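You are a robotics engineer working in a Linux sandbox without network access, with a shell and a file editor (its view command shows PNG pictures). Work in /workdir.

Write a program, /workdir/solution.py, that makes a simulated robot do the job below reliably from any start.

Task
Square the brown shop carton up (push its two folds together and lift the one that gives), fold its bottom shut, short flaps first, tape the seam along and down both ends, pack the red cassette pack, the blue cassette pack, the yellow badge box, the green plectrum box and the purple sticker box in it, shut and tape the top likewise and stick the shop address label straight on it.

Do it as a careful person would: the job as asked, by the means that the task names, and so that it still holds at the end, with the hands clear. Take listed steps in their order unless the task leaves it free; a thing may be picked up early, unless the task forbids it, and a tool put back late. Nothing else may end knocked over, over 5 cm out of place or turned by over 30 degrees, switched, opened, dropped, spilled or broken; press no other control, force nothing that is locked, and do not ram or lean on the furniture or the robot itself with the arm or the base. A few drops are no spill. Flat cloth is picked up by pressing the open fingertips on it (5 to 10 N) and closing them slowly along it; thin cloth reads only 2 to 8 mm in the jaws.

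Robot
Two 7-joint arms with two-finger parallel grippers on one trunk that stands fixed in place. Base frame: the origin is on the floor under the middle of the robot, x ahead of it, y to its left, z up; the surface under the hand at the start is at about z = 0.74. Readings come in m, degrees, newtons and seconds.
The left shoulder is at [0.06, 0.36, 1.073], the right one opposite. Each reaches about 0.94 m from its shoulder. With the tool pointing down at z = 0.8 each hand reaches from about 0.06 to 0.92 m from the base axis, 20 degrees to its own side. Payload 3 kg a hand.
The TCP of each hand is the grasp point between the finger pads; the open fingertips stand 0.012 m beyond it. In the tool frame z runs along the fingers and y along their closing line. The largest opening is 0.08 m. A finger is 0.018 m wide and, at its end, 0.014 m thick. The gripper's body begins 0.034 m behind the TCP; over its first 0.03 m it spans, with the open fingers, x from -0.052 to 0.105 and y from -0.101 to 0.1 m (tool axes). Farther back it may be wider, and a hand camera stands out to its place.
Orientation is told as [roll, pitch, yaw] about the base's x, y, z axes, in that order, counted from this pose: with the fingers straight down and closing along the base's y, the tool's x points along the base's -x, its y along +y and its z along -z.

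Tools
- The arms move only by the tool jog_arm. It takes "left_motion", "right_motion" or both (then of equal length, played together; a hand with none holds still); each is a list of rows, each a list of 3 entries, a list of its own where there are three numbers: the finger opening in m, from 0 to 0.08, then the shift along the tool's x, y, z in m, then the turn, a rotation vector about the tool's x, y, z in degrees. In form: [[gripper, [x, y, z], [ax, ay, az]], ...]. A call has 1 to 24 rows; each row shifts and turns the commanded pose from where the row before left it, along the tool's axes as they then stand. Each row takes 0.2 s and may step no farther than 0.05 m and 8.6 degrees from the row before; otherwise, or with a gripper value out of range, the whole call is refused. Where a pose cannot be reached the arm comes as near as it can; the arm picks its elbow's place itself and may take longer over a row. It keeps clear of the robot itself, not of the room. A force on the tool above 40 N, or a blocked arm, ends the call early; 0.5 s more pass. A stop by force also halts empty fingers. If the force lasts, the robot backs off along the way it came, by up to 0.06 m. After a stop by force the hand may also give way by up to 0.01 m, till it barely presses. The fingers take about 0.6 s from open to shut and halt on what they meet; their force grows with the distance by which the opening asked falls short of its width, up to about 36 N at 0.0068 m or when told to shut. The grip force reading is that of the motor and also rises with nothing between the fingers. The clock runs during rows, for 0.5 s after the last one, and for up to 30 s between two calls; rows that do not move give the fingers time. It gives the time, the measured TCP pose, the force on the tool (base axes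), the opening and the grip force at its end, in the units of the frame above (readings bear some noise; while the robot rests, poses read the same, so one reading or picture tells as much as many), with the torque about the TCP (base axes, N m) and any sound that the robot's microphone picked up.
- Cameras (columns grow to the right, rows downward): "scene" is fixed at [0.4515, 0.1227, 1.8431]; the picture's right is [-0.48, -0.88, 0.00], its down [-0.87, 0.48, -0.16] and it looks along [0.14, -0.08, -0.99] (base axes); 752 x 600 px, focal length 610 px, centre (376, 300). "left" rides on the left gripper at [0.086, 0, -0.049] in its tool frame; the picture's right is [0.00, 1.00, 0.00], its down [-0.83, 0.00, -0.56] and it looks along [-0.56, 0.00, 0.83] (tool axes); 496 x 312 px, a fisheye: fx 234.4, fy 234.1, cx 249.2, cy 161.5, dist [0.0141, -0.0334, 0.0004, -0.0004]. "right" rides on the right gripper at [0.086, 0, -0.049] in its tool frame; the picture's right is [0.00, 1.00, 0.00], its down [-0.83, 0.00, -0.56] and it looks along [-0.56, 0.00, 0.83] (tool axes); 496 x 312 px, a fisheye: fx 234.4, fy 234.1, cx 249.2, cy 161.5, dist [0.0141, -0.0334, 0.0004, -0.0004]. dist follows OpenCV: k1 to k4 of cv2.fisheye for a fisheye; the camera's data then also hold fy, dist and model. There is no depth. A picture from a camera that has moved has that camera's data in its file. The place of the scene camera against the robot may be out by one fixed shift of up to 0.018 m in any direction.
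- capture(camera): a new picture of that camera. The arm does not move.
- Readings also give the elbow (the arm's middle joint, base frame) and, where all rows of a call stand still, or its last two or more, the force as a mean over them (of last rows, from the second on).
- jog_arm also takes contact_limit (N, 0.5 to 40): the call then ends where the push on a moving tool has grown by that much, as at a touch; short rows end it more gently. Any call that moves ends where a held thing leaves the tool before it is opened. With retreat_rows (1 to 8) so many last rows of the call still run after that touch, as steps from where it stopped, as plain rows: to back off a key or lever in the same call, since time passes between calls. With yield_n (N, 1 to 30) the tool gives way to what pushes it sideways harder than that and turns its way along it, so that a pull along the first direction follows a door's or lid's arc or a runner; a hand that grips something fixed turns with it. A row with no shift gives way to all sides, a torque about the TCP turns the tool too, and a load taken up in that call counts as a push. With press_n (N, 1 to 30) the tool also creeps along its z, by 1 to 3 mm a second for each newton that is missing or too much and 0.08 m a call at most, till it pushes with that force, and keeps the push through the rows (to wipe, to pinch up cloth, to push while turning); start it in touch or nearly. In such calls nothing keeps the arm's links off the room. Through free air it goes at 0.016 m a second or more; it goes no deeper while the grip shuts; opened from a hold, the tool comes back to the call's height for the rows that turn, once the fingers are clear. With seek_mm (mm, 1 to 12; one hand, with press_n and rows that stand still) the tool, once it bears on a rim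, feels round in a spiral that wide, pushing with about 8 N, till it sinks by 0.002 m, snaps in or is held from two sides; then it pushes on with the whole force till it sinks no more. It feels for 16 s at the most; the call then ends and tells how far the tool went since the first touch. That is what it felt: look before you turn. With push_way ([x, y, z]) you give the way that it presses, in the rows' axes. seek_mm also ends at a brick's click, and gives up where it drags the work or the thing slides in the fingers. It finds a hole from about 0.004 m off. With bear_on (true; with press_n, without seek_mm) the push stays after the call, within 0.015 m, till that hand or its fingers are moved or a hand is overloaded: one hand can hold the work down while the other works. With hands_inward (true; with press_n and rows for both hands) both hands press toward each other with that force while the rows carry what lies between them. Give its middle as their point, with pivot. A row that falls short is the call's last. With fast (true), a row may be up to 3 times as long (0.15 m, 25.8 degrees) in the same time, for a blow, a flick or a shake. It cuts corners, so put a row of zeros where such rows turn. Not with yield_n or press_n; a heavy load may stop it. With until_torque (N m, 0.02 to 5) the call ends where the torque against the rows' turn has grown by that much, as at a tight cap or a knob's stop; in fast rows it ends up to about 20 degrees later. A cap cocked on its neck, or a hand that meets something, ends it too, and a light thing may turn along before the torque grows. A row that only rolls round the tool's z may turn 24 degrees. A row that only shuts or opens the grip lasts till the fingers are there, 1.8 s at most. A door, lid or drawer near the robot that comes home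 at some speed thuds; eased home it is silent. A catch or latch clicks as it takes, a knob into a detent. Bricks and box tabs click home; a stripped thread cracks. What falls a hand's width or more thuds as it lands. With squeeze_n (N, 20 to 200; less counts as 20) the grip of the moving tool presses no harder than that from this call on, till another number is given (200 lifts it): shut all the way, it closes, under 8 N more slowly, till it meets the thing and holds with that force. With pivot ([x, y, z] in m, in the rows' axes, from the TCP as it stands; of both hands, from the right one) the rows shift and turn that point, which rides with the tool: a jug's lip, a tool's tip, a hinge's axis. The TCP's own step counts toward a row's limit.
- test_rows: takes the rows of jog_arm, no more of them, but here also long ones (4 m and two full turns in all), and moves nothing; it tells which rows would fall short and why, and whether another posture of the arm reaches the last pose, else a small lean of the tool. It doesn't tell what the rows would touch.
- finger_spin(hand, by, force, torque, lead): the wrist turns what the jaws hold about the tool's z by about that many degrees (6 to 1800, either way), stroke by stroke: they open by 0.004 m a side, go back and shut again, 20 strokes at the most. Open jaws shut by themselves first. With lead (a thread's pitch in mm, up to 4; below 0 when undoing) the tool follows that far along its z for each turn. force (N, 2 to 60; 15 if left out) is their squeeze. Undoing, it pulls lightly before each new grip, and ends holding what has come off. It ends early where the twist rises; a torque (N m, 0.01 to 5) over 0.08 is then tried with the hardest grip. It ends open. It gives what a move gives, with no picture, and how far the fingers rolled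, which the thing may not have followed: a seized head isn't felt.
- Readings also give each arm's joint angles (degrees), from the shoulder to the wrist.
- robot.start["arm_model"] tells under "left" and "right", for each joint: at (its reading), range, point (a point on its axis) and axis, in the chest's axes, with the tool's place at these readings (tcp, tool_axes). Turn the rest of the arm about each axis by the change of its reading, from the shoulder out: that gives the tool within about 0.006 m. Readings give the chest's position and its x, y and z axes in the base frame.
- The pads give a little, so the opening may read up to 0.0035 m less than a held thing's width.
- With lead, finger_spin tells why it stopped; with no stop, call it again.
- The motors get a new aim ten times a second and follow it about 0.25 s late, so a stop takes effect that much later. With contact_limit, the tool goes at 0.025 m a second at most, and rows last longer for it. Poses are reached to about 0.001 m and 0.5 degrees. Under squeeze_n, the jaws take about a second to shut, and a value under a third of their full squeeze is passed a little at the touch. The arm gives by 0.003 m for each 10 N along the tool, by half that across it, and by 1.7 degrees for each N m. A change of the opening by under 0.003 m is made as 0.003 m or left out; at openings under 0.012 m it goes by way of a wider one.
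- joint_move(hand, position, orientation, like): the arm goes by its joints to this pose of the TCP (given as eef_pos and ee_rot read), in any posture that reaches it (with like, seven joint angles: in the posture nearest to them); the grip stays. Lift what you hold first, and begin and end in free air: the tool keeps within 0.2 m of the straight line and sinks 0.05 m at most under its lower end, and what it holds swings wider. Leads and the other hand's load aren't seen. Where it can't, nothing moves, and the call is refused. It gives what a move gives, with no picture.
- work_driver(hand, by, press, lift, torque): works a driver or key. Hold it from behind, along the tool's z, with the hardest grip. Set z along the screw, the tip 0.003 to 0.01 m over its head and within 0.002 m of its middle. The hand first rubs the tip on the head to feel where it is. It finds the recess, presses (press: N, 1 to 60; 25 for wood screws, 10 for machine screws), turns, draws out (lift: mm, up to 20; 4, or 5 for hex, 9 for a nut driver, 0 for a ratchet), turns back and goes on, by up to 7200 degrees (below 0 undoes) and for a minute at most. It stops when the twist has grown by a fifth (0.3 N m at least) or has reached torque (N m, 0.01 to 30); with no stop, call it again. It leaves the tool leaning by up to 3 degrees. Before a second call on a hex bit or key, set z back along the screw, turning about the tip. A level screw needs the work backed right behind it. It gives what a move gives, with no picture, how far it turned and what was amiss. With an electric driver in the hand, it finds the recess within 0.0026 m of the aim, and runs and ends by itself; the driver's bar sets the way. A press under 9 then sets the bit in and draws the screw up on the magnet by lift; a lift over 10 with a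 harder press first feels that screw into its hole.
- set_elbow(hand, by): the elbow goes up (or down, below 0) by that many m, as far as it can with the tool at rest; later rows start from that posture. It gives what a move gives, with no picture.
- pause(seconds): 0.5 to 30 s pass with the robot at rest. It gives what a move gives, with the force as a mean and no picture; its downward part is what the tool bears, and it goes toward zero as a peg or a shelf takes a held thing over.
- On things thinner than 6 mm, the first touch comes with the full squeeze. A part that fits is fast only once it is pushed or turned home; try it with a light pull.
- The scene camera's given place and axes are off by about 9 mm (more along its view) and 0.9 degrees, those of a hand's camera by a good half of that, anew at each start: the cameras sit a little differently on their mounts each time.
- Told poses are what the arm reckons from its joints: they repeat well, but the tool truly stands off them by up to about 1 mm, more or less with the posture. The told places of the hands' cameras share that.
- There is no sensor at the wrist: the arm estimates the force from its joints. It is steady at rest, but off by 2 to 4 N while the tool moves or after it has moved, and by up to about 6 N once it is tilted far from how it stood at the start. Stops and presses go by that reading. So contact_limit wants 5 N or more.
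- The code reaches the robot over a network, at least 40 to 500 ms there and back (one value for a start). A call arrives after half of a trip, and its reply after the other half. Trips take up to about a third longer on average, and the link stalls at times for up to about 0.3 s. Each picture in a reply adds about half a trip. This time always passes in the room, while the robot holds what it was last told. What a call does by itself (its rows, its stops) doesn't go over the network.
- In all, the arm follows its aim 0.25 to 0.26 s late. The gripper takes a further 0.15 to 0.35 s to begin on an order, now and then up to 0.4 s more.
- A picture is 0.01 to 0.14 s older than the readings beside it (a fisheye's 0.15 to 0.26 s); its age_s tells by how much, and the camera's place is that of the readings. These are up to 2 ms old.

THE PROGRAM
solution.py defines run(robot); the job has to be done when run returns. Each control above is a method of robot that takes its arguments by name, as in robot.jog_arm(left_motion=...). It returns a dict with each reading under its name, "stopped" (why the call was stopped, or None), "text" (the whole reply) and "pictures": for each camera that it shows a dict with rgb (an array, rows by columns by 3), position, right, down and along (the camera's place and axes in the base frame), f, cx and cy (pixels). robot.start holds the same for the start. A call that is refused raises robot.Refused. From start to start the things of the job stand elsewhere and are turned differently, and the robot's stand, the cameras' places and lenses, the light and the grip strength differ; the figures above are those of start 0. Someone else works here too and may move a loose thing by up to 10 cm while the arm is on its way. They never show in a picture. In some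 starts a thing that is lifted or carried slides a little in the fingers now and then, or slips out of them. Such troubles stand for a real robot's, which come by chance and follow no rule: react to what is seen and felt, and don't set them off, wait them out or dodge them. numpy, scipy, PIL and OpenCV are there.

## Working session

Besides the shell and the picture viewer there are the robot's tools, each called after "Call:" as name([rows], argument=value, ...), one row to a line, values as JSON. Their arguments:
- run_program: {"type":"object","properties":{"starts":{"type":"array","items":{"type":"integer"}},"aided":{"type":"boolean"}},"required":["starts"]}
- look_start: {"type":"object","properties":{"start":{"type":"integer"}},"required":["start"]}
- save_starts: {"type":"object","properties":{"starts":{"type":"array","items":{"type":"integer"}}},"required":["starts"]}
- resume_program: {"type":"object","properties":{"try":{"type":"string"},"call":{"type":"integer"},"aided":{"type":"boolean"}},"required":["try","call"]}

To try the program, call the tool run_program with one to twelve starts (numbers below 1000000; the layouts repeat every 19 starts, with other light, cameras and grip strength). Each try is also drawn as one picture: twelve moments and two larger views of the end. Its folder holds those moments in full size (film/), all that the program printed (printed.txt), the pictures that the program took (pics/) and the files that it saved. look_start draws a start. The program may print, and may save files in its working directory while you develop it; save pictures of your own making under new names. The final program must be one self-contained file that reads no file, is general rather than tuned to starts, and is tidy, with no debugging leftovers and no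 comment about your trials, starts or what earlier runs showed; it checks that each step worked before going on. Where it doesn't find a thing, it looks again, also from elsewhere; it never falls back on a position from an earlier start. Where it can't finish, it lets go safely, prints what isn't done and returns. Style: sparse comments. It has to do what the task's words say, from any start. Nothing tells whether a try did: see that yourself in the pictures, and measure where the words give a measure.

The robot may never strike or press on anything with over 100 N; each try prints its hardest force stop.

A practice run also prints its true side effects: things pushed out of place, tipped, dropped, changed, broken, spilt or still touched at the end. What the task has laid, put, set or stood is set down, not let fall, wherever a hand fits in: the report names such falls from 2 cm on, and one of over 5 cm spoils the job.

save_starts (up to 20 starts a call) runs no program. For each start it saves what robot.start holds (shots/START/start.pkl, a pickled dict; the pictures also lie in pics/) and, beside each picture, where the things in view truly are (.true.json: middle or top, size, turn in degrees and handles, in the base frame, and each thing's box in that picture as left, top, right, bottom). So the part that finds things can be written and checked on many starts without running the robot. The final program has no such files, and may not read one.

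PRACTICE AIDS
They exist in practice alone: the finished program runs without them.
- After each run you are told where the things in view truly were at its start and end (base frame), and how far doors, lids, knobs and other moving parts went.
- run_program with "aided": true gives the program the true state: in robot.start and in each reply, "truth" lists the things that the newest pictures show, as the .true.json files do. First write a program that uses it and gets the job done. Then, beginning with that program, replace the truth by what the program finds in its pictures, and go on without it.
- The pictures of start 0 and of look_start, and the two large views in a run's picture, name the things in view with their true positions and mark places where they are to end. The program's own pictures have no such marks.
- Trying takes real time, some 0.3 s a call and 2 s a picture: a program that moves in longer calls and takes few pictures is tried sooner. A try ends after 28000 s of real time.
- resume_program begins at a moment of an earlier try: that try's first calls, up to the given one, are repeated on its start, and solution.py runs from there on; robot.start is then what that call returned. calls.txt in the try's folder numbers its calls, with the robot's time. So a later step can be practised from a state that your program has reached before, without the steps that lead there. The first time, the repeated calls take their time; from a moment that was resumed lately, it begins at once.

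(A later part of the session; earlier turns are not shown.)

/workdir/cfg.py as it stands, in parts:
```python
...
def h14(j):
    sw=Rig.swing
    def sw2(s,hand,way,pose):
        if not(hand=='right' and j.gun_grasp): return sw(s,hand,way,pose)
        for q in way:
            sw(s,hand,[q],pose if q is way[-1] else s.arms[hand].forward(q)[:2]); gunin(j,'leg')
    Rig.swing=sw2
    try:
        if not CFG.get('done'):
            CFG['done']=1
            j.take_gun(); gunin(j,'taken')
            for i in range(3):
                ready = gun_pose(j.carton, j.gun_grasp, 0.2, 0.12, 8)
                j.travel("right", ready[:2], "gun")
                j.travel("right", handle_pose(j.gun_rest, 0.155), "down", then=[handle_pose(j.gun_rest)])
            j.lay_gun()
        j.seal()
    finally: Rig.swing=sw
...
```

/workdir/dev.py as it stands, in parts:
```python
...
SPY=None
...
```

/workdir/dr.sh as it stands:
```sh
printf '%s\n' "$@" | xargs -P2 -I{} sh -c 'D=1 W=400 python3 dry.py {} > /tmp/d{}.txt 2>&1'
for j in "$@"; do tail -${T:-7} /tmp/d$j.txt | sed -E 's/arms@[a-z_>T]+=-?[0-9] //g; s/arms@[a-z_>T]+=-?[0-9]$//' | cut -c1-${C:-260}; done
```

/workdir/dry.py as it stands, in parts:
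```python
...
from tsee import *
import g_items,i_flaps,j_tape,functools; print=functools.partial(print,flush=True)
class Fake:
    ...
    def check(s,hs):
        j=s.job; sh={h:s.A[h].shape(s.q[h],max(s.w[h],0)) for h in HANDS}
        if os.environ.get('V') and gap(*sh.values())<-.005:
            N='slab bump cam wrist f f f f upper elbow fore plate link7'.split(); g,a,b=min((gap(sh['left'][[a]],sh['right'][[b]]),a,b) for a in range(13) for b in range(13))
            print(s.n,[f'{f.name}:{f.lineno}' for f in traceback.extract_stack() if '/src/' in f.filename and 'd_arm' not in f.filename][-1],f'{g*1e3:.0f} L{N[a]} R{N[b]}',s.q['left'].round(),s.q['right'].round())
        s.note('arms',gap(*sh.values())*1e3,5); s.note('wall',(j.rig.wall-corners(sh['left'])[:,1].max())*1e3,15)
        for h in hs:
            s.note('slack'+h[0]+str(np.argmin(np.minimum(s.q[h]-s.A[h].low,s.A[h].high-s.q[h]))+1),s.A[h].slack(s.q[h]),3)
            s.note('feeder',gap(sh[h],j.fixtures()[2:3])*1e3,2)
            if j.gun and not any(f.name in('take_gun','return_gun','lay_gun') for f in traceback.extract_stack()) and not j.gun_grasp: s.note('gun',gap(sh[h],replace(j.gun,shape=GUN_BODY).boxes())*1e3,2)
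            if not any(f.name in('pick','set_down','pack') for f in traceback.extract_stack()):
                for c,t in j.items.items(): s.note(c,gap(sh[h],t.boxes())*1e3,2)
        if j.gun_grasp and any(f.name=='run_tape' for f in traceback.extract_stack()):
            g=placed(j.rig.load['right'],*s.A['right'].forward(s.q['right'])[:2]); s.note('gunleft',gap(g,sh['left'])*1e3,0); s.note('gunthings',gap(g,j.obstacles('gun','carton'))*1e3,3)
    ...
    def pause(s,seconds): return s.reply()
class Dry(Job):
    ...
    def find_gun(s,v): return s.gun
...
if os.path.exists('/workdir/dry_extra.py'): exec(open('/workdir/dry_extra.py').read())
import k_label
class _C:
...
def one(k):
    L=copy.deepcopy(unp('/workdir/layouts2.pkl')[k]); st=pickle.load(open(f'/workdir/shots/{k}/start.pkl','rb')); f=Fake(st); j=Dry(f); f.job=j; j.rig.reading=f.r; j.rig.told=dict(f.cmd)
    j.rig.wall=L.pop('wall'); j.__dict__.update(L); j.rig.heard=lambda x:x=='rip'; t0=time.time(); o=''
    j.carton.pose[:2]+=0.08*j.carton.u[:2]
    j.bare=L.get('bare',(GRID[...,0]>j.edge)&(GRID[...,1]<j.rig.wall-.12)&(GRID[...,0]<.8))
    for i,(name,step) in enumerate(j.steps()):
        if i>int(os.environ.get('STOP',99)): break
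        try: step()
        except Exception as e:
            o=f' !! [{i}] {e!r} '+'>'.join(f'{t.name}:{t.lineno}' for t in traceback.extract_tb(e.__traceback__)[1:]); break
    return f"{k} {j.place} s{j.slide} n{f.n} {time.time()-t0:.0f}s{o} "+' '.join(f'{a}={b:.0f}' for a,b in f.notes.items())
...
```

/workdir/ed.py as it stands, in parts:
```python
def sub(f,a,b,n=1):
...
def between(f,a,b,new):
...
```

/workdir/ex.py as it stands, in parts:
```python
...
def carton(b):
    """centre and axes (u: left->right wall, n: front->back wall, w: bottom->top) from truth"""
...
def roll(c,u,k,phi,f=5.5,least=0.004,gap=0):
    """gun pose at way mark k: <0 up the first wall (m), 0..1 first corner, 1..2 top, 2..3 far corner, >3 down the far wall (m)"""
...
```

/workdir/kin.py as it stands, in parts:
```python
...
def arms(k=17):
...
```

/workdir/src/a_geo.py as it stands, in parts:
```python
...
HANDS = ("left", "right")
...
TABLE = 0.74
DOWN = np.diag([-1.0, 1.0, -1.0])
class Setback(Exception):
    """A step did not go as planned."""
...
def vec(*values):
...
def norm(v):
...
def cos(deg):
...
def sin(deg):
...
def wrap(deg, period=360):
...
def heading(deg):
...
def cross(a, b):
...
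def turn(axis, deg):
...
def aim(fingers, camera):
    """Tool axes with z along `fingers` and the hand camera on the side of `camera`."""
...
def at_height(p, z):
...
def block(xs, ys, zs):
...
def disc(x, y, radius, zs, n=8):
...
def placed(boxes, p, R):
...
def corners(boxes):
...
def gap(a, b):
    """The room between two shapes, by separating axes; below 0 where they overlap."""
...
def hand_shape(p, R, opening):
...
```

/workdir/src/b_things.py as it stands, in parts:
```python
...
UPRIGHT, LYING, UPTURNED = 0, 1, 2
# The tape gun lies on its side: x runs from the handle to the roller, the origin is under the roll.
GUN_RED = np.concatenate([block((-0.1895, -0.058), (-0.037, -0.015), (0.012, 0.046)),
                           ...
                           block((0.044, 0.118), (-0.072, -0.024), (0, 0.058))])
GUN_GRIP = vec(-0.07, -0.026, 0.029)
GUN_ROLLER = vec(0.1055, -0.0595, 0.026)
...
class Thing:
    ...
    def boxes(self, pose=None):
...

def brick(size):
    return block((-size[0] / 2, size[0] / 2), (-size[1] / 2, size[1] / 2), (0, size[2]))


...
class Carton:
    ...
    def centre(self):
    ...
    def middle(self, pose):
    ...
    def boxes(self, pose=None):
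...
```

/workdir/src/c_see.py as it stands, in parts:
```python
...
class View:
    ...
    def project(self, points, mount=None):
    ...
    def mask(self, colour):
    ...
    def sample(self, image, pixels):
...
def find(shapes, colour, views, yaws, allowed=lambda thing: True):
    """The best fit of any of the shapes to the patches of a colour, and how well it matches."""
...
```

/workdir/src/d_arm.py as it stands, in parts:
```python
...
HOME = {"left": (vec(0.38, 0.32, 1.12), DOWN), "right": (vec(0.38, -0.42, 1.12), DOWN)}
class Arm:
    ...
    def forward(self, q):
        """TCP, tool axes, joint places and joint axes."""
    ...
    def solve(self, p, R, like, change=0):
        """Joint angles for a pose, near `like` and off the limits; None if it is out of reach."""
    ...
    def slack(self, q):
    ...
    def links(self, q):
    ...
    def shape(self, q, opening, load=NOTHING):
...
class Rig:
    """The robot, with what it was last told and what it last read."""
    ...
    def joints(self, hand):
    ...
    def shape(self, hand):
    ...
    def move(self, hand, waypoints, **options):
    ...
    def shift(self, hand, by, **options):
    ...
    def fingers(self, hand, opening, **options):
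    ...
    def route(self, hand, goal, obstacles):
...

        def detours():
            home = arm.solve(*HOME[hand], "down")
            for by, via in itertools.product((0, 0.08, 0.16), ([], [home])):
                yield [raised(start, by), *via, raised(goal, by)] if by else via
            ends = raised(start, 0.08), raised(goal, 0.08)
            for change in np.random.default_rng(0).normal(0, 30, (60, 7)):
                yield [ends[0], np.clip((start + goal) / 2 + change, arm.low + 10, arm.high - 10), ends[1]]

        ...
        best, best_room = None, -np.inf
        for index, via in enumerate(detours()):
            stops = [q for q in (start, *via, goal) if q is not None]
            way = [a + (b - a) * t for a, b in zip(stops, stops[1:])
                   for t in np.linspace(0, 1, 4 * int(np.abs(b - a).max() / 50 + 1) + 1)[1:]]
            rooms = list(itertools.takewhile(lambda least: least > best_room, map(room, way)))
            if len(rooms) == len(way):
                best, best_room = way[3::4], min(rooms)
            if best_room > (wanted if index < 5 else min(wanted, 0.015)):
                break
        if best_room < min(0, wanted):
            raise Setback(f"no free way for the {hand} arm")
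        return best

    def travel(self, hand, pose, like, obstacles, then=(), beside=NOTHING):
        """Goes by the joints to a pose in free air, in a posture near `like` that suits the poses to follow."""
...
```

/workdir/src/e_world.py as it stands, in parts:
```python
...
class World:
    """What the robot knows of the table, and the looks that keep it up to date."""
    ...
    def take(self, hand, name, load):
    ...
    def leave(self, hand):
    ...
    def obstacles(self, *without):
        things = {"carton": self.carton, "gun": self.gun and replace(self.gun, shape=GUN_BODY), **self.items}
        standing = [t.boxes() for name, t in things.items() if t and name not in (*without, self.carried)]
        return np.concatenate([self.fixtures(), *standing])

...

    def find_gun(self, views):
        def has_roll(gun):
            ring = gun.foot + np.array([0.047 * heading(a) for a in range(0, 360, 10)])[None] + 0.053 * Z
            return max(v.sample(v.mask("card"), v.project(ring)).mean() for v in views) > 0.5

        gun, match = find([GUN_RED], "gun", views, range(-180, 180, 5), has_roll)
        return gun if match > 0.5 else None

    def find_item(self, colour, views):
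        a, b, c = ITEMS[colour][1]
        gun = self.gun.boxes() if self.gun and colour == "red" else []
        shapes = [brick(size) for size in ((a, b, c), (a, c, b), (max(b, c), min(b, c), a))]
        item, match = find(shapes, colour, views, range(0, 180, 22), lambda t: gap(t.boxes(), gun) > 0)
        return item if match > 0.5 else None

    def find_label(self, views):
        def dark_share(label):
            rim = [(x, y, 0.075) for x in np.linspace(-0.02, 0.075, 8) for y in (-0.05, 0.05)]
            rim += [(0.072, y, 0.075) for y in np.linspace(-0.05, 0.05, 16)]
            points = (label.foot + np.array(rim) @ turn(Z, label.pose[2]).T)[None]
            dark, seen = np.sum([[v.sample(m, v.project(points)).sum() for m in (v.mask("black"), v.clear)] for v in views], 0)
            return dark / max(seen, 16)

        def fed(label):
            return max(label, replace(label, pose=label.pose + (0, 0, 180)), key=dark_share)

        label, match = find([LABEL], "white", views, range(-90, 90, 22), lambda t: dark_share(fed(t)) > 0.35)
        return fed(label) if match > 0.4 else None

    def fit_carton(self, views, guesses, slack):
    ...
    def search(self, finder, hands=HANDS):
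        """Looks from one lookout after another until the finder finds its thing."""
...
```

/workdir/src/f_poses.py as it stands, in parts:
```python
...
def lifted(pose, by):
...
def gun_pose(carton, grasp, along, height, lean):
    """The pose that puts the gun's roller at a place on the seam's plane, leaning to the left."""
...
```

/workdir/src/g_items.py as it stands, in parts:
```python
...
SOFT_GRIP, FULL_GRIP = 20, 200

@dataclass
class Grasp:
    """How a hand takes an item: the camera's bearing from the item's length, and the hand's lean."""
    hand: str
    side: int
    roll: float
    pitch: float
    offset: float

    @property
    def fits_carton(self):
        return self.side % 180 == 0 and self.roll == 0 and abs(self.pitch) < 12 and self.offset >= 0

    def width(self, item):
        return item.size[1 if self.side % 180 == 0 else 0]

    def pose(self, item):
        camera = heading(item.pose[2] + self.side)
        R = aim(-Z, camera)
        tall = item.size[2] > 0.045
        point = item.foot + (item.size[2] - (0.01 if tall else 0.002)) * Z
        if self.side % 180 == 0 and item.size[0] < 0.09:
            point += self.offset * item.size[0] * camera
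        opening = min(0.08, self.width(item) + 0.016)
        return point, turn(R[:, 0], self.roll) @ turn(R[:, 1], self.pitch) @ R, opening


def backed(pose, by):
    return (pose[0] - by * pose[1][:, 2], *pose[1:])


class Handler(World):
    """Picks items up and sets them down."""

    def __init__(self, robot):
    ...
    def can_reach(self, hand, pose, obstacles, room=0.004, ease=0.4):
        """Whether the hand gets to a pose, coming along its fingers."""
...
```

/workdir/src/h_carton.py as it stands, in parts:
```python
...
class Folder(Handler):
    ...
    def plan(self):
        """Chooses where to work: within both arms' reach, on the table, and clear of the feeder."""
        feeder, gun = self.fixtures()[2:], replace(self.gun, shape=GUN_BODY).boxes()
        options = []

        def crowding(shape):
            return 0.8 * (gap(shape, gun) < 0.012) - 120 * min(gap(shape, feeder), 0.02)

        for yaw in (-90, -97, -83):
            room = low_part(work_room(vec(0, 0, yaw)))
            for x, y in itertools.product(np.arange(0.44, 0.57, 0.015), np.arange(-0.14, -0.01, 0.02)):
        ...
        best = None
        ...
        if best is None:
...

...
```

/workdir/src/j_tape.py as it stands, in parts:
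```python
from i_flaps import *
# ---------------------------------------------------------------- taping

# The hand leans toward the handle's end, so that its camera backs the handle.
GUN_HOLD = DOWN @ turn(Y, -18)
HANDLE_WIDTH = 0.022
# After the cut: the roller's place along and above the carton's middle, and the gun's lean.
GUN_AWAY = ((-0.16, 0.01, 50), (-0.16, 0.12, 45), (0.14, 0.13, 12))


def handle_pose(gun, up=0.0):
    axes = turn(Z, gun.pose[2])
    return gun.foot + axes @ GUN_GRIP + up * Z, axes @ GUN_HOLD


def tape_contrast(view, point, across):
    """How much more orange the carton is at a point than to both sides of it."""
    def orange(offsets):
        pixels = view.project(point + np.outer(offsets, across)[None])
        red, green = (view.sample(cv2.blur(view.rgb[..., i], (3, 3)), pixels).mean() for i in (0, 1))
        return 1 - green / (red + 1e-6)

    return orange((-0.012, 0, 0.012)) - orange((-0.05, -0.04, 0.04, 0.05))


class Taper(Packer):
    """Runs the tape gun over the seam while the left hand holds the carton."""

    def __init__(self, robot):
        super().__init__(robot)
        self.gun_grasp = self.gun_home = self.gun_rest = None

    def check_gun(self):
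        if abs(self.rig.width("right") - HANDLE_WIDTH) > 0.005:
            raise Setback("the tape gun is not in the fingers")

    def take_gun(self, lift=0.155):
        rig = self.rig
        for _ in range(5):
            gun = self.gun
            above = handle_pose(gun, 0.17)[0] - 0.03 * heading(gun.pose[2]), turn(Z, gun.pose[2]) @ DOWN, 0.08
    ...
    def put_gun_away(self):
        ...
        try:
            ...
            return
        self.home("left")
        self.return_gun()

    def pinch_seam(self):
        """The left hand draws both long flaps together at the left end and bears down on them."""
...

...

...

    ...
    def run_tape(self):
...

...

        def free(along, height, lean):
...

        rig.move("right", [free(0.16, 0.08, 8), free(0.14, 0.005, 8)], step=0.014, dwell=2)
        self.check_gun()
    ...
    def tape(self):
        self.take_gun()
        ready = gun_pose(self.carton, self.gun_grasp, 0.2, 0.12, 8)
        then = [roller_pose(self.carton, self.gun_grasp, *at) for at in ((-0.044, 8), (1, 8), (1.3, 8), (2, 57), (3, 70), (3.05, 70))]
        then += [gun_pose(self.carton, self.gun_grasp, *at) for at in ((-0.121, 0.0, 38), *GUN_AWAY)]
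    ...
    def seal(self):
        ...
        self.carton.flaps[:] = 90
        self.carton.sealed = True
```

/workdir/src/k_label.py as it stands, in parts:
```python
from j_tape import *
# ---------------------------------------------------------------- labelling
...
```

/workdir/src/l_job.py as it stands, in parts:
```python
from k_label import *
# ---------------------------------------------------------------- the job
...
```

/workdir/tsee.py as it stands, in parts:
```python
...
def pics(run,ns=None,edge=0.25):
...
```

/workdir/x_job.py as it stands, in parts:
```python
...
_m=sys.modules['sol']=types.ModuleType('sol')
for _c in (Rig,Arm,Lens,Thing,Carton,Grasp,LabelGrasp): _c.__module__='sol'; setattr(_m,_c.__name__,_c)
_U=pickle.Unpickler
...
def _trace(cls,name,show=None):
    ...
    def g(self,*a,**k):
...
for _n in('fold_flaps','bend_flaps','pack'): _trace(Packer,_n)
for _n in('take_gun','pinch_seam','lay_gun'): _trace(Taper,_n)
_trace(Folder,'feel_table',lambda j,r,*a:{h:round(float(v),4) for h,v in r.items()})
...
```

View /workdir/v/a.png

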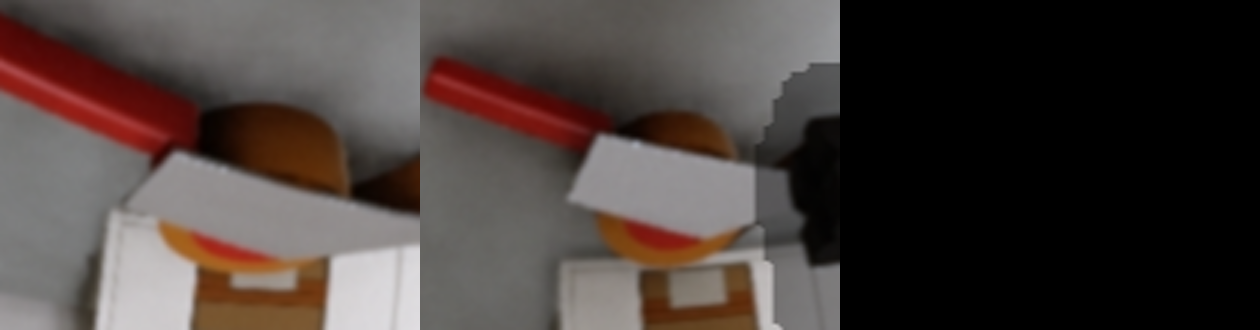

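```bash
cd /workdir; cat ed.py
cat > e1.py <<'E'
from ed import *
between('b','# The tape gun lies on its side','GUN_GRIP = vec','''# The tape gun lies on its plate: x runs from the handle to the roller, the origin is under the roll.
GUN_HANDLE = block((-0.1895, -0.058), (-0.037, -0.015), (0.012, 0.046))
GUN_RED = np.concatenate([GUN_HANDLE, disc(0, 0, 0.0355, (0.0527, 0.0547))])
GUN_BODY = np.concatenate([block((-0.19, -0.056), (-0.039, -0.013), (0, 0.047)),
                           block((-0.056, 0.056), (-0.056, 0.056), (0, 0.058)),
                           block((0.044, 0.118), (-0.072, -0.024), (0, 0.058))])
# How else it can come to rest: its roll about the handle, the rise of its nose, the height of the handle's middle.
GUN_FALLS = ((180, 5, 0.022), (-90, 21.3, 0.034), (90, 6.7, 0.019))
''')
sub('b','''def brick(size):''','''@dataclass
class Gun(Thing):
    """The tape gun; once it has fallen, its pose is that of the handle's middle."""
    fall: tuple = None

    def part(self, boxes):
        """Takes boxes from the gun's own axes to where they are."""
        return placed(fallen(boxes, self.fall), self.foot, turn(Z, self.pose[2]))

    @property
    def body(self):
        return self.part(GUN_BODY)


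def fallen(boxes, fall):
    if not fall:
        return boxes
    R = turn(Y, -fall[1]) @ turn(X, fall[0])
    return placed(boxes, fall[2] * Z - R @ GUN_HANDLE[0, 0], R)


def gun_marks():
    """Spots on the gun by colour, each as its place and its outward direction."""
    def ring(radius, z, angles, out=None):
        return [(radius * heading(a) + z * Z, heading(a) if out is None else out) for a in angles]

    tape = ring(0.047, 0.053, range(0, 360, 30), Z) + ring(0.047, 0.003, range(60, 121, 15), -Z)
    tape += ring(0.055, 0.03, range(-135, 150, 15))
    tape += [(GUN_ROLLER + 0.012 * out + z * Z, out) for out in (X, -Y) for z in (-0.015, 0, 0.015)]
    plate = [(vec(x, y, 0), -Z) for x in (-0.05, -0.025, 0, 0.025) for y in (-0.02, 0)]
    return {"gun": np.array(ring(0.022, 0.055, range(0, 360, 30), Z)), "card": np.array(tape), "table": np.array(plate)}


def brick(size):''')
between('e','    def find_gun(self, views):','    def find_item(self','''    def find_gun(self, views):
        def has_roll(gun):
            ring = gun.foot + np.array([0.047 * heading(a) for a in range(0, 360, 10)])[None] + 0.053 * Z
            return max(v.sample(v.mask("card"), v.project(ring)).mean() for v in views) > 0.5

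        gun, match = find([GUN_RED], "gun", views, range(-180, 180, 5), has_roll)
        return Gun(gun.shape, gun.pose) if match > 0.5 else None

    def find_fallen_gun(self, views):
        """The gun on its edge or upside down: placed by its handle, told by the colours around that."""
        def likeness(gun):
            right, seen = 0, 0
            for view, (colour, marks) in itertools.product(views, gun_marks().items()):
                points, outs = gun.part(marks).transpose(1, 0, 2)
                sight = view.origin - points
                pixels = view.project(points)[None]
                facing = (sight * outs).sum(1) > 0.3 * np.linalg.norm(sight, axis=1)
                right += view.sample(view.mask(colour), pixels)[0] @ facing
                seen += view.sample(view.clear, pixels)[0] @ facing
            return right / (seen + 3)

        guns = []
        for fall, first in itertools.product(GUN_FALLS, (0, 120, 240)):
            handle, match = find([fallen(GUN_HANDLE, fall)], "gun", views, range(first, first + 120, 10))
            guns += [Gun(handle.shape, handle.pose, fall)] if match > 0.4 else []
        gun = max(guns, key=likeness, default=None)
        return gun if gun and likeness(gun) > 0.55 else None

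''')
sub('e','''        things = {"carton": self.carton, "gun": self.gun and replace(self.gun, shape=GUN_BODY), **self.items}
        standing = [t.boxes() for name, t in things.items() if t and name not in (*without, self.carried)]
''','''        things = {"carton": self.carton, "gun": self.gun, **self.items}
        standing = [t.body if name == "gun" else t.boxes()
                    for name, t in things.items() if t and name not in (*without, self.carried)]
''')
sub('h','replace(self.gun, shape=GUN_BODY).boxes()','self.gun.body')
sub('d','''        def detours():
            home = arm.solve(*HOME[hand], "down")
''','''        def lowest(q):
            pose = arm.forward(q)[:2]
            return corners(np.concatenate([hand_shape(*pose, 0), placed(self.load[hand], *pose)]))[:, 2].min()

        def level(by):
            """Stops on the straight line at which the load hangs no higher than it does at the ends."""
            ends = np.array([at_height(arm.forward(q)[0], lowest(q) + by) for q in (start, goal)])
            for t in np.linspace(0, 1, int(np.abs(goal - start).max() / 35) + 2)[1:-1]:
                q = start + (goal - start) * t
                p, R = arm.forward(q)[:2]
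                yield arm.solve((1 - t, t) @ ends + (p[2] - lowest(q)) * Z, R, q)

        def detours():
            yield from (list(level(by)) if len(self.load[hand]) else [] for by in (0, 0.04))
            home = arm.solve(*HOME[hand], "down")
''')
sub('d','index < 5','index < 7')
E
python3 e1.py
cat > t3.py <<'E'
import sys; sys.path.insert(0,'/workdir')
from tsee import *
w=World.__new__(World)
for run,ns in (('108',[606,625,628,631,634,638,643,657,660]),('097',[220,253,270])):
  for n,v in zip(ns,pics(run,ns)):
    t0=time.time(); g0=w.find_gun([v]); g=w.find_fallen_gun([v]); t=v.T.get('red tape gun')
    e=None
    if g and t: e=((g.part(block((-.036-1e-3,-.036+1e-3),(-.01,-.008),(.028,.03)))[0,0]-t['centre'])*1e3).round(), round(wrap(g.pose[2]-t['yaw']))
    print(run,n,v.hand,'flat' if g0 else '-',g and g.fall,e,t and t['tilt'],'%.1fs'%(time.time()-t0))
E
python3 t3.py
```

```text
def sub(f,a,b,n=1):
    f=f if '.' in f else __import__('glob').glob(f'/workdir/src/{f}_*.py')[0]
    s=open(f).read(); assert a in s,(f,a); open(f,'w').write(s.replace(a,b,n))
def between(f,a,b,new):
    f=f if '.' in f else __import__('glob').glob(f'/workdir/src/{f}_*.py')[0]
    s=open(f).read(); i=s.index(a); j=s.index(b,i+1) if b else len(s); open(f,'w').write(s[:i]+new+s[j:])
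108 606 right flat None None 0 0.3s
108 625 right - (-90, 21.3, 0.034) (array([6., 1., 1.]), -1) 90 0.3s
108 628 left - None None 90 0.2s
108 631 right - (-90, 21.3, 0.034) (array([5., 1., 1.]), 0) 90 0.3s
108 634 left - None None 90 0.1s
108 638 right - (90, 6.7, 0.019) (array([ 1.,  1., -3.]), 0) 90 0.2s
108 643 left - None None 90 0.1s
108 657 right - (-90, 21.3, 0.034) (array([4., 1., 1.]), 0) 90 0.3s
108 660 left - None None 90 0.2s
097 220 right flat None None 0 0.2s
097 253 right - (180, 5, 0.022) (array([3., 2., 3.]), 2) 174 0.2s
097 270 right - (180, 5, 0.022) (array([ 6., -1.,  3.]), -3) 175 0.2s
```

```bash
cd /workdir; cat > e2.py <<'E'
from ed import *
import os
s=open('src/j_tape.py').read()
i=s.index('class Taper(Packer):'); j=s.index('    def pinch_seam')
k=s.index('def tape_contrast')
gun='''from i_flaps import *
# ---------------------------------------------------------------- handling the tape gun

# The hand leans toward the handle's end, so that its camera backs the handle.
GUN_HOLD = DOWN @ turn(Y, -18)
HANDLE_WIDTH = 0.022


def handle_pose(gun, up=0.0):
    axes = turn(Z, gun.pose[2])
    return gun.foot + axes @ GUN_GRIP + up * Z, axes @ GUN_HOLD


def hanging_pose(gun, side, angle, pitch=0.0):
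    """The hand at the handle's end, raised by `angle` about the gun's nose."""
    ahead = heading(gun.pose[2])
    end = gun.part(vec(-0.172, -0.026, 0.026 if gun.fall else 0.029)[None, None])[0, 0]
    return end + 0.29 * ((1 - cos(angle)) * ahead + sin(angle) * Z), turn(cross(ahead, Z), pitch) @ aim(-Z, side * ahead)


class GunHandler(Packer):
    """Takes the tape gun up and lays it back, and rights it if it has fallen."""

    def __init__(self, robot):
        super().__init__(robot)
        self.gun_grasp = self.gun_home = self.gun_rest = None

    def check_gun(self):
        if abs(self.rig.width("right") - HANDLE_WIDTH) > 0.005:
            raise Setback("the tape gun is not in the fingers")

    def take_gun(self, lift=0.05):
        rig = self.rig
        for _ in range(5):
            if self.gun.fall:
                self.locate_gun()
            gun = self.gun
            above = handle_pose(gun, 0.17)[0] - 0.03 * heading(gun.pose[2]), turn(Z, gun.pose[2]) @ DOWN, 0.08
            self.travel("right", above, "down", then=[handle_pose(gun)])
            rig.pause(0.5)
            seen = self.find_gun([self.view("right")])
            if not seen:
                self.locate_gun()
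                continue
            self.gun = seen
            if norm(wrap(seen.pose - gun.pose) / (0.015, 0.015, 10)) < 1:
                break
        else:
            raise Setback("the tape gun is not where it was seen")
        rig.move("right", (*handle_pose(self.gun, 0.05), 0.045), step=0.02, dwell=2)
        if rig.move("right", handle_pose(self.gun), step=0.01, contact_limit=12):
            raise Setback("the fingers met something above the tape gun's handle")
        rig.move("right", (*handle_pose(self.gun), 0.0), dwell=9, squeeze_n=FULL_GRIP)
        self.gun_grasp = -GUN_HOLD.T @ GUN_GRIP, GUN_HOLD.T
        self.take("right", "gun", placed(GUN_BODY, *self.gun_grasp))
        self.check_gun()
        self.gun_home, self.gun_rest = self.gun_home or self.gun, self.gun_rest or self.gun
        rig.shift("right", 0.015 * Z, step=0.005, dwell=2)
        self.check_gun()
        rig.move("right", handle_pose(self.gun, lift), step=0.012)
        self.check_gun()

    def return_gun(self):
        self.travel("right", handle_pose(self.gun_rest, 0.05), "down", then=[handle_pose(self.gun_rest)])
        self.lay_gun()

    def move_gun_aside(self):
        """Sets the gun down farther to the right for the time being, if it lies where the hands will work."""
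        def aside(by):
            return replace(self.gun, pose=self.gun.pose - (0, by, 0))

        if gap(self.gun.body, self.keep_free) < 0.01:
            self.take_gun(0.02)
            others = self.obstacles()[2:]
            self.gun_rest = max(map(aside, np.arange(0.04, 0.25, 0.02)),
                                key=lambda gun: min(gap(gun.body, self.keep_free), gap(gun.body, others), 0.04))
            self.rig.move("right", handle_pose(self.gun_rest, 0.02), step=0.015)
            self.lay_gun()

    def lay_gun(self):
        rig, self.gun = self.rig, self.gun_rest
        self.check_gun()
        rig.move("right", handle_pose(self.gun, 0.02), step=0.01)
        rig.move("right", handle_pose(self.gun, -0.003), step=0.005, contact_limit=10)
        self.release_gun()

    def release_gun(self):
        self.rig.fingers("right", 0.045)
        self.gun_grasp = None
        self.leave("right")
        self.rig.shift("right", 0.15 * Z, step=0.015)

    def put_gun_away(self):
        """After a setback: returns the gun, or looks for it if it has left the fingers."""
        try:
            self.check_gun()
        except Setback:
            self.gun_grasp = None
            self.leave("right")
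            self.rig.fingers("right", 0.06)
            self.gun = self.search(self.find_any_gun, HANDS[::-1])
            return
        self.home("left")
        self.return_gun()

    def stow_gun(self):
        """Brings the gun back to its place if it has come to lie elsewhere."""
        if self.gun.fall or norm(wrap(self.gun.pose - self.gun_rest.pose) / (0.02, 0.02, 12)) > 1:
            self.take_gun()
            self.return_gun()

    def find_any_gun(self, views):
        return self.find_gun(views) or self.find_fallen_gun(views)

    def locate_gun(self):
        """Finds the gun, and rights it until it lies on its plate."""
        for _ in range(4):
            self.gun = self.search(self.find_any_gun, HANDS[::-1])
            if self.gun.fall:
                self.inspect_gun()
            if not self.gun.fall:
                return
            if self.gun.fall[0] == 180:
                self.turn_gun_over()
            else:
                self.tip_gun()
        raise Setback("the tape gun does not come to lie on its plate")

    def inspect_gun(self):
        """Looks at the gun from both sides."""
        views, R = [], turn(Z, wrap(self.gun.pose[2], 180))
        for side in (-1, 1):
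            self.travel("right", (at_height(self.gun.body[1, 0], 1.07) + R @ vec(-0.1, 0.12 * side, 0), R @ DOWN, 0.08), "down")
            self.rig.pause(0.5)
            views.append(self.view("right"))
        self.gun = self.find_any_gun(views) or self.gun

    def tip_gun(self):
        """Pushes the top of the upright roll toward the plate's side."""
        ahead = heading(self.gun.pose[2])
        way = np.sign(self.gun.fall[0]) * cross(Z, ahead)
        top = self.gun.body[1, 0] + 0.045 * Z - 0.012 * ahead
        poses = [(top + out * way + up * Z, aim(-Z, -ahead), 0.0) for out, up in ((-0.06, 0.12), (-0.06, 0), (0.03, 0), (0.03, 0.14))]
        self.travel("right", poses[0], "down", then=poses[1:])
        if self.rig.move("right", poses[1], step=0.01, contact_limit=10):
            raise Setback("the fingers met something beside the tape gun")
        self.rig.move("right", poses[2], step=0.005, contact_limit=15)
        self.rig.move("right", poses[3], step=0.02)

    def turn_gun_over(self):
        """Lets the gun swing down between the fingers from its handle's end, and lays it on its other side."""
        rig, gun, rest = self.rig, self.gun, self.gun_rest or Gun(GUN_RED, self.gun.pose)
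        side = max((-1, 1), key=lambda side: self.can_reach("right", (*hanging_pose(gun, side, 0), 0.045), self.obstacles("gun")))
        rising = [hanging_pose(gun, side, angle) for angle in range(0, 91, 10)]
        laying = [hanging_pose(rest, -side, angle, 0.45 * angle) for angle in range(80, -1, -8)]
        self.travel("right", (*lifted(rising[0], 0.12), 0.045), "down", then=rising[::3])
        if rig.move("right", rising[0], step=0.01, contact_limit=12):
            raise Setback("the fingers met something above the tape gun's handle")
        rig.fingers("right", 0.0, squeeze_n=SOFT_GRIP)
        try:
            self.check_gun()
            rig.move("right", [*rising[1:], lifted(rising[-1], 0.03)], step=0.012, dwell=3)
            self.check_gun()
            self.take("right", "gun", block((-0.06, 0.06), (-0.08, 0.08), (0, 0.29)))
            self.travel("right", lifted(hanging_pose(rest, -side, 80), 0.03), "down", then=laying[::2])
            rig.move("right", lifted(laying[0], 0.03), deg=3, dwell=3)
            rig.move("right", laying, step=0.01, dwell=2)
        finally:
            self.release_gun()
'''
tape='from j_gun import *\n# ---------------------------------------------------------------- taping\n\n'+s[s.index('# After the cut'):s.index('def handle_pose')]+s[k:i]+'''class Taper(GunHandler):
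    """Runs the tape gun over the seam while the left hand holds the carton."""

'''+s[j:]
os.rename('src/l_job.py','src/m_job.py'); os.rename('src/k_label.py','src/l_label.py'); os.remove('src/j_tape.py')
open('src/j_gun.py','w').write(gun); open('src/k_tape.py','w').write(tape)
sub('l','from j_tape','from k_tape'); sub('m','from k_label','from l_label')
sub('k','''        ready = gun_pose(self.carton, self.gun_grasp, 0.2, 0.12, 8)
''','''        ready = gun_pose(self.carton, self.gun_grasp, 0.2, TABLE + 0.07 - self.carton.centre[2], 8)
''')
sub('k','''        self.home("left")
        self.return_gun()
''','''        self.home("left")
        self.rig.move("right", [gun_pose(self.carton, self.gun_grasp, 0.2, 0.1, 8), ready], step=0.025)
        self.return_gun()
''')
sub('k','''rig.move("right", [free(0.16, 0.08, 8), free(0.14, 0.005, 8)], step=0.014, dwell=2)''','''rig.move("right", free(0.14, 0.005, 8), step=0.012, dwell=2)''')
sub('k','''        self.carton.sealed = True''','''        self.carton.sealed = True
        self.stow_gun()''')
sub('dry.py','import g_items,i_flaps,j_tape,functools','import g_items,i_flaps,functools')
sub('dry.py','import k_label','import l_label as k_label')
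sub('dry.py','replace(j.gun,shape=GUN_BODY).boxes()','j.gun.body')
sub('dry.py',"    j.carton.pose[:2]+=","    j.gun=Gun(j.gun.shape,j.gun.pose)\n    j.carton.pose[:2]+=")
sub('dry.py',"'take_gun','return_gun','lay_gun'","'take_gun','return_gun','lay_gun','release_gun'")
sub('x_job.py','Thing,Carton,','Thing,Gun,Carton,')
sub('x_job.py',"    JOB=job\n","    JOB=job\n    for a in('gun','gun_home','gun_rest'):\n        g=getattr(job,a)\n        if g and not isinstance(g,Gun): setattr(job,a,Gun(g.shape,g.pose))\n")
sub('x_job.py',"for _n in('take_gun','pinch_seam','lay_gun'): _trace(Taper,_n)","gt=lambda j,r:str({k:v for k,v in SPY.T.get('red tape gun',{}).items() if k in('centre','yaw','tilt')})+('' if 'red tape gun' in SPY.seen else '?')\nfor _n in('take_gun','lay_gun','tip_gun','turn_gun_over'): _trace(GunHandler,_n,gt)\n_trace(GunHandler,'inspect_gun',lambda j,r:f'{j.gun.pose} {j.gun.fall} '+gt(j,r))\n_trace(Taper,'pinch_seam')")
E
python3 e2.py; sed -n 1,30p src/k_tape.py; python3 gt.py 1
```

```text
from j_gun import *
# ---------------------------------------------------------------- taping

# After the cut: the roller's place along and above the carton's middle, and the gun's lean.
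GUN_AWAY = ((-0.16, 0.01, 50), (-0.16, 0.12, 45), (0.14, 0.13, 12))


def tape_contrast(view, point, across):
    """How much more orange the carton is at a point than to both sides of it."""
    def orange(offsets):
        pixels = view.project(point + np.outer(offsets, across)[None])
        red, green = (view.sample(cv2.blur(view.rgb[..., i], (3, 3)), pixels).mean() for i in (0, 1))
        return 1 - green / (red + 1e-6)

    return orange((-0.012, 0, 0.012)) - orange((-0.05, -0.04, 0.04, 0.05))


class Taper(GunHandler):
    """Runs the tape gun over the seam while the left hand holds the carton."""

    def pinch_seam(self):
        """The left hand draws both long flaps together at the left end and bears down on them."""
        rig, carton = self.rig, self.carton
        start = min(*carton.flaps[2:], 60)

        def at(angle):
            return seam_pose(carton, angle, -0.075, 0.62, radius=np.interp(angle, [36, 50], [0.074, 0.066]))

        beside = hand_shape(*roller_pose(carton, self.gun_grasp, 1.3, 8))
        self.travel("left", (*lifted(at(start), 0.08)[:2], 0.08), "down", then=[at(92)], beside=beside)
transit 6
   [-17.  22.   8. 137.  15.   6. -43.] [ 0.6  -0.46  0.83] g [0.27 0.06 0.96] own [431, 481, 107, 148, 153] low 0.79 xmin 0.48
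   [-20.  19.  10. 140.   1.   8. -45.] [ 0.59 -0.44  0.84] g [0.22 0.13 0.97] own [422, 481, 107, 148, 153] low 0.79 xmin 0.48
   [-19.  15.  10. 142. -13.  10. -45.] [ 0.58 -0.42  0.86] g [0.13 0.2  0.97] own [416, 480, 106, 149, 153] low 0.79 xmin 0.49
   [-18.  11.  10. 144. -27.  12. -45.] [ 0.57 -0.41  0.88] g [0.02 0.26 0.97] own [407, 479, 105, 149, 153] low 0.79 xmin 0.49
   [-16.   6.  10. 146. -42.  15. -44.] [ 0.56 -0.39  0.9 ] g [-0.12  0.31  0.94] own [375, 477, 103, 150, 153] low 0.80 xmin 0.48
   [-14.   1.  10. 148. -56.  17. -43.] [ 0.54 -0.37  0.92] g [-0.28  0.33  0.9 ] own [346, 475, 101, 150, 153] low 0.79 xmin 0.46
   [-12.  -4.  11. 150. -71.  20. -40.] [ 0.53 -0.35  0.94] g [-0.44  0.33  0.84] own [339, 472, 98, 149, 153] low 0.79 xmin 0.45
   [-10.  -9.  13. 152. -86.  22. -38.] [ 0.52 -0.34  0.96] g [-0.59  0.3   0.75] own [341, 469, 95, 145, 153] low 0.79 xmin 0.43
   [  -9.  -13.   15.  154. -103.   24.  -33.] [ 0.51 -0.32  0.97] g [-0.73  0.23  0.64] own [337, 464, 92, 135, 153] low 0.79 xmin 0.42
   [  -8.  -16.   18.  157. -120.   26.  -27.] [ 0.5  -0.3   0.98] g [-0.84  0.13  0.53] own [335, 460, 91, 122, 153] low 0.79 xmin 0.42
   [  -6.  -19.   20.  160. -136.   31.  -22.] [ 0.49 -0.29  0.98] g [-0.91 -0.01  0.41] own [331, 451, 89, 106, 154] low 0.79 xmin 0.43
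   [  -4.  -21.   22.  164. -152.   36.  -18.] [ 0.48 -0.27  0.99] g [-0.94 -0.14  0.31] own [331, 440, 88, 102, 156] low 0.80 xmin 0.45
transit 5
   [  12.  -24.    1.  162. -127.   45.  -21.] [ 0.51 -0.33  1.04] g [-0.95  0.2   0.24] own [302, 424, 87, 105, 155] low 0.86 xmin 0.45
   [  10.  -28.   -1.  159. -103.   51.  -17.] [ 0.5  -0.4   1.08] g [-0.81  0.51  0.3 ] own [248, 411, 88, 105, 156] low 0.92 xmin 0.43
   [  8. -32.  -4. 157. -79.  56. -14.] [ 0.47 -0.45  1.1 ] g [-0.56  0.68  0.47] own [249, 397, 91, 107, 156] low 0.95 xmin 0.38
   [  6. -36.  -6. 155. -55.  62. -10.] [ 0.44 -0.47  1.1 ] g [-0.3   0.64  0.71] own [228, 382, 95, 108, 157] low 0.97 xmin 0.33
   [  4. -40.  -8. 152. -31.  68.  -7.] [ 0.4  -0.46  1.1 ] g [-0.09  0.39  0.92] own [166, 367, 100, 111, 158] low 1.00 xmin 0.28
   [  2. -43. -10. 150.  -7.  73.  -4.] [ 0.38 -0.42  1.12] g [-0.  0.  1.] own [145, 352, 104, 120, 158] low 1.03 xmin 0.26
   [ -3. -26.  -6. 146.  -1.  56. -11.] [ 0.47 -0.42  1.07] g [ 0.08 -0.01  1.  ] own [238, 397, 92, 105, 157] low 1.00 xmin 0.34
   [ -9.  -9.  -1. 142.   5.  38. -18.] [ 0.54 -0.44  1.  ] g [ 0.16 -0.02  0.99] own [319, 437, 88, 102, 155] low 0.95 xmin 0.42
   [-14.   8.   4. 139.  11.  21. -25.] [ 0.59 -0.46  0.92] g [ 0.24 -0.02  0.97] own [379, 467, 94, 123, 154] low 0.87 xmin 0.47
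   [-19.  25.   9. 135.  18.   3. -33.] [ 0.61 -0.48  0.82] g [0.31 0.   0.95] own [443, 481, 107, 146, 153] low 0.79 xmin 0.49
1 [  0.485  -0.06  -90.   ] s0.143 n229 8s arms@tape>run_tape=0
```

```bash
cd /workdir; cat > e3.py <<'E'
from ed import *
sub('d','''            if best_room > (wanted if index < 7 else min(wanted, 0.015)):''','''            if best_room > min(wanted, 0.02 if index < 2 else 0.04 if index < 7 else 0.015):''')
E
python3 e3.py; cat > gt.py <<'E'
import sys; sys.path.insert(0,'/workdir')
from dry import *
import dry
_sw=Rig.swing
def sw(s,hand,way,pose):
    if hand=='right' and len(s.load['right'])==3:
        A=s.arms[hand]; q0=s.joints(hand); lows=[]; rooms=[]; gy=[]; sl=[]
        for q in way:
            for t in (.5,1):
                qq=q0+(q-q0)*t; p,R=A.forward(qq)[:2]; g=placed(s.load[hand],p,R); L=A.links(qq)
                lows.append(corners(g)[:,2].min()-TABLE); rooms.append(gap(A.shape(qq,0,s.load[hand]),s.robot.job.obstacles())); gy.append(abs(R[2,1])); sl.append(A.slack(qq))
            q0=q
        print('  transit',len(way),'low %.2f..%.2f room %.3f gy %.2f slack %.0f'%(min(lows),max(lows),min(rooms),max(gy),min(sl)),end=';')
    return _sw(s,hand,way,pose)
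Rig.swing=sw
for k in sys.argv[1:]: print(one(int(k))[:330])
E
(python3 gt.py 0 1 2 3 4 5 6 7 8 9 > /tmp/g1.txt 2>&1 &) ; python3 gt.py 10 11 12 14 15 16 17 18 > /tmp/g2.txt 2>&1; sleep 25; cat /tmp/g1.txt /tmp/g2.txt | sed -E 's/arms@[a-z_>T]+=-?[0-9] //g; s/  transit / /g'
```

```text
 7 low 0.05..0.06 room 0.002 gy 0.20 slack 11; 7 low 0.05..0.06 room 0.029 gy 0.16 slack 13; 7 low 0.05..0.06 room 0.025 gy 0.20 slack 11; 5 low 0.05..0.29 room 0.050 gy 0.69 slack 13;0 [  0.485  -0.04  -90.   ] s0.07 n589 19s arms@spread_flaps>bend_flaps=1
 6 low 0.05..0.06 room 0.002 gy 0.33 slack 10; 5 low 0.05..0.29 room 0.050 gy 0.68 slack 12; 5 low 0.06..0.29 room 0.056 gy 0.73 slack 10; 6 low 0.05..0.09 room 0.038 gy 0.32 slack 12;1 [  0.485  -0.06  -90.   ] s0.143 n551 15s arms@spread_flaps>bend_flaps=-3
 6 low 0.05..0.06 room 0.002 gy 0.26 slack 12; 6 low 0.05..0.06 room 0.050 gy 0.27 slack 19; 6 low 0.05..0.06 room 0.050 gy 0.26 slack 12; 6 low 0.05..0.06 room 0.050 gy 0.27 slack 19;2 [  0.53  -0.06 -90.  ] s0.143 n524 14s arms@tape>run_tape=-12 arms@spread_flaps>bend_flaps=3
 6 low 0.05..0.06 room 0.002 gy 0.36 slack 4; 5 low 0.05..0.05 room 0.021 gy 0.27 slack 7; 5 low 0.06..0.29 room 0.042 gy 0.85 slack 5; 5 low 0.05..0.09 room 0.039 gy 0.33 slack 7;3 [  0.44  -0.06 -90.  ] s0.07 n529 19s slackr4@seal>tape=2 arms@spread_flaps>bend_flaps=-6
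 6 low 0.05..0.06 room 0.002 gy 0.24 slack 8; 5 low 0.05..0.29 room 0.050 gy 0.63 slack 11; 5 low 0.06..0.29 room 0.056 gy 0.67 slack 8; 6 low 0.05..0.09 room 0.040 gy 0.24 slack 12;4 [  0.485  -0.08  -90.   ] s0.07 n552 22s arms@spread_flaps>bend_flaps=-5
 6 low 0.05..0.06 room 0.002 gy 0.16 slack 9; 7 low 0.05..0.06 room 0.050 gy 0.09 slack 9; 7 low 0.05..0.06 room 0.051 gy 0.24 slack 9; 7 low 0.05..0.06 room 0.050 gy 0.08 slack 9;5 [  0.47  -0.06 -90.  ] s0.143 n579 24s arms@spread_flaps>bend_flaps=-3
 5 low 0.06..0.29 room 0.002 gy 0.72 slack 7; 5 low 0.05..0.29 room 0.050 gy 0.66 slack 9; 5 low 0.06..0.29 room 0.056 gy 0.74 slack 7; 6 low 0.05..0.10 room 0.023 gy 0.37 slack 8;6 [  0.47  -0.08 -90.  ] s0.143 n588 23s arms@tape>run_tape=-8
7 [  0.44  -0.14 -90.  ] s0.07 n205 14s !! [5] Setback("out of the right arm's reach") seal:123>tape:102>travel:44>travel:295 
 6 low 0.05..0.06 room 0.002 gy 0.23 slack 12; 6 low 0.05..0.06 room 0.023 gy 0.25 slack 18; 6 low 0.05..0.06 room 0.051 gy 0.23 slack 12; 6 low 0.05..0.06 room 0.050 gy 0.25 slack 18;8 [  0.53  -0.06 -90.  ] s0.143 n556 20s arms@tape>run_tape=-12 arms@spread_flaps>bend_flaps=3
 6 low 0.05..0.06 room 0.002 gy 0.27 slack 10; 6 low 0.05..0.06 room 0.050 gy 0.23 slack 12; 6 low 0.05..0.06 room 0.050 gy 0.27 slack 10; 6 low 0.05..0.06 room 0.050 gy 0.24 slack 13; 6 low 0.05..0.06 room 0.002 gy 0.17 slack 5; 6 low 0.05..0.05 room 0.028 gy 0.09 slack 6; 7 low 0.05..0.06 room 0.043 gy 0.27 slack 5; 7 low 0.05..0.06 room 0.050 gy 0.12 slack 7;10 [  0.455  -0.08  -90.   ] s0.143 n563 19s arms@spread_flaps>bend_flaps=-7
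 6 low 0.05..0.06 room 0.002 gy 0.31 slack 12; 5 low 0.05..0.06 room 0.022 gy 0.33 slack 20; 6 low 0.05..0.06 room 0.051 gy 0.31 slack 12; 5 low 0.05..0.06 room 0.050 gy 0.32 slack 20;11 [  0.53  -0.06 -90.  ] s0.143 n576 20s arms@tape>run_tape=-12 arms@spread_flaps>bend_flaps=3
 7 low 0.05..0.06 room 0.002 gy 0.14 slack 8; 7 low 0.05..0.06 room 0.036 gy 0.10 slack 10; 7 low 0.05..0.06 room 0.035 gy 0.14 slack 8; 7 low 0.05..0.06 room 0.035 gy 0.10 slack 10;12 [  0.485  -0.08  -90.   ] s0.143 n585 22s wall@tape>run_tape=14 wall@run_tape>T=14 arms@spread_flaps>bend_flaps=-5
 6 low 0.05..0.06 room 0.002 gy 0.22 slack 6; 7 low 0.05..0.06 room 0.028 gy 0.09 slack 6; 8 low 0.05..0.06 room 0.025 gy 0.28 slack 7; 6 low 0.05..0.29 room 0.050 gy 0.72 slack 9;14 [  0.455  -0.06  -90.   ] s0.143 n570 21s wall@tape>run_tape=12 wall@run_tape>T=12 arms@spread_flaps>bend_flaps=-4
 4 low 0.05..0.06 room 0.002 gy 0.54 slack 0; 7 low 0.05..0.29 room 0.050 gy 0.61 slack 2; 7 low 0.06..0.29 room 0.056 gy 0.70 slack 0; 7 low 0.05..0.10 room 0.032 gy 0.31 slack 0;15 [  0.44  -0.12 -90.  ] s0.143 n588 26s slackr4@travel>swing=-0 slackr4@tape>run_tape=1 slackr4@seal>tape=-1 arms@spread_flaps>bend_flaps=-7
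 5 low 0.06..0.29 room 0.002 gy 0.77 slack 9; 5 low 0.05..0.29 room 0.050 gy 0.68 slack 10; 5 low 0.06..0.29 room 0.056 gy 0.82 slack 9; 5 low 0.05..0.29 room 0.050 gy 0.72 slack 11;16 [  0.47  -0.06 -90.  ] s0.07 n543 18s arms@spread_flaps>bend_flaps=-3
 6 low 0.05..0.06 room 0.002 gy 0.21 slack 10; 5 low 0.05..0.29 room 0.050 gy 0.68 slack 12; 6 low 0.06..0.09 room 0.022 gy 0.21 slack 10; 6 low 0.05..0.09 room 0.041 gy 0.18 slack 13;17 [  0.485  -0.06  -90.   ] s0.143 n528 18s arms@spread_flaps>bend_flaps=-3
 6 low 0.05..0.06 room 0.002 gy 0.18 slack 12; 6 low 0.05..0.06 room 0.049 gy 0.19 slack 19; 6 low 0.05..0.06 room 0.049 gy 0.18 slack 12; 6 low 0.05..0.06 room 0.049 gy 0.18 slack 19;18 [  0.53  -0.06 -90.  ] s0.143 n575 19s arms@tape>run_tape=-12 arms@spread_flaps>bend_flaps=2
```

```bash
cd /workdir; cat > e3.py <<'E'
from ed import *
sub('d','''0.02 if index < 2 else 0.04 if index < 7 else 0.015''','''0.04 if 2 < index < 8 else 0.018''')
sub('d','''for by in (0, 0.04))''','''for by in (0, 0.04, 0.08))''')
sub('k','''        ready = gun_pose(self.carton, self.gun_grasp, 0.2, TABLE + 0.07 - self.carton.centre[2], 8)
''','''        p, R, _ = gun_pose(self.carton, self.gun_grasp, 0.25, TABLE + 0.07 - self.carton.centre[2], 8)
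        ready = p + max(0, 0.53 - p[0]) * X, R
''')
sub('k','ready[:2]','ready')
sub('k','''self.gun_grasp, 0.2, 0.1, 8), ready]''','''self.gun_grasp, 0.2, 0.1, 8)[:2], ready]''')
E
python3 e3.py; (python3 gt.py 0 1 3 4 6 7 9 > /tmp/g1.txt 2>&1 &) ; python3 gt.py 2 10 12 14 15 16 17 > /tmp/g2.txt 2>&1; sleep 15; cat /tmp/g1.txt /tmp/g2.txt | sed -E 's/arms@[a-z_>T]+=-?[0-9]+ ?//g; s/  transit / /g'
```

```text
 7 low 0.05..0.06 room 0.049 gy 0.17 slack 6; 7 low 0.05..0.06 room 0.050 gy 0.21 slack 16; 7 low 0.05..0.06 room 0.051 gy 0.17 slack 6; 6 low 0.05..0.06 room 0.020 gy 0.27 slack 16;0 [  0.485  -0.04  -90.   ] s0.07 n588 19s 
1 [  0.485  -0.06  -90.   ] s0.143 n168 7s !! [5] Setback("out of the right arm's reach") seal:124>tape:103>travel:44>travel:295 
3 [  0.44  -0.06 -90.  ] s0.07 n146 9s !! [5] Setback("out of the right arm's reach") seal:124>tape:103>travel:44>travel:295 
4 [  0.485  -0.08  -90.   ] s0.07 n149 10s !! [5] Setback("out of the right arm's reach") seal:124>tape:103>travel:44>travel:295 
6 [  0.47  -0.08 -90.  ] s0.143 n181 9s !! [5] Setback("out of the right arm's reach") seal:124>tape:103>travel:44>travel:295 
7 [  0.44  -0.14 -90.  ] s0.07 n205 14s !! [5] Setback("out of the right arm's reach") seal:124>tape:103>travel:44>travel:295 
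9 [  0.485  -0.06  -90.   ] s0.07 n178 7s !! [5] Setback("out of the right arm's reach") seal:124>tape:103>travel:44>travel:295 
2 [  0.53  -0.06 -90.  ] s0.143 n155 7s !! [5] Setback("out of the right arm's reach") seal:124>tape:103>travel:44>travel:295 
10 [  0.455  -0.08  -90.   ] s0.143 n159 6s !! [5] Setback("out of the right arm's reach") seal:124>tape:103>travel:44>travel:295 
12 [  0.485  -0.08  -90.   ] s0.143 n185 8s !! [5] Setback("out of the right arm's reach") seal:124>tape:103>travel:44>travel:295 
14 [  0.455  -0.06  -90.   ] s0.143 n161 9s !! [5] Setback("out of the right arm's reach") seal:124>tape:103>travel:44>travel:295 
15 [  0.44  -0.12 -90.  ] s0.143 n176 14s !! [5] Setback("out of the right arm's reach") seal:124>tape:103>travel:44>travel:295 
16 [  0.47  -0.06 -90.  ] s0.07 n146 7s !! [5] Setback("out of the right arm's reach") seal:124>tape:103>travel:44>travel:295 
17 [  0.485  -0.06  -90.   ] s0.143 n150 9s !! [5] Setback("out of the right arm's reach") seal:124>tape:103>travel:44>travel:295 
```

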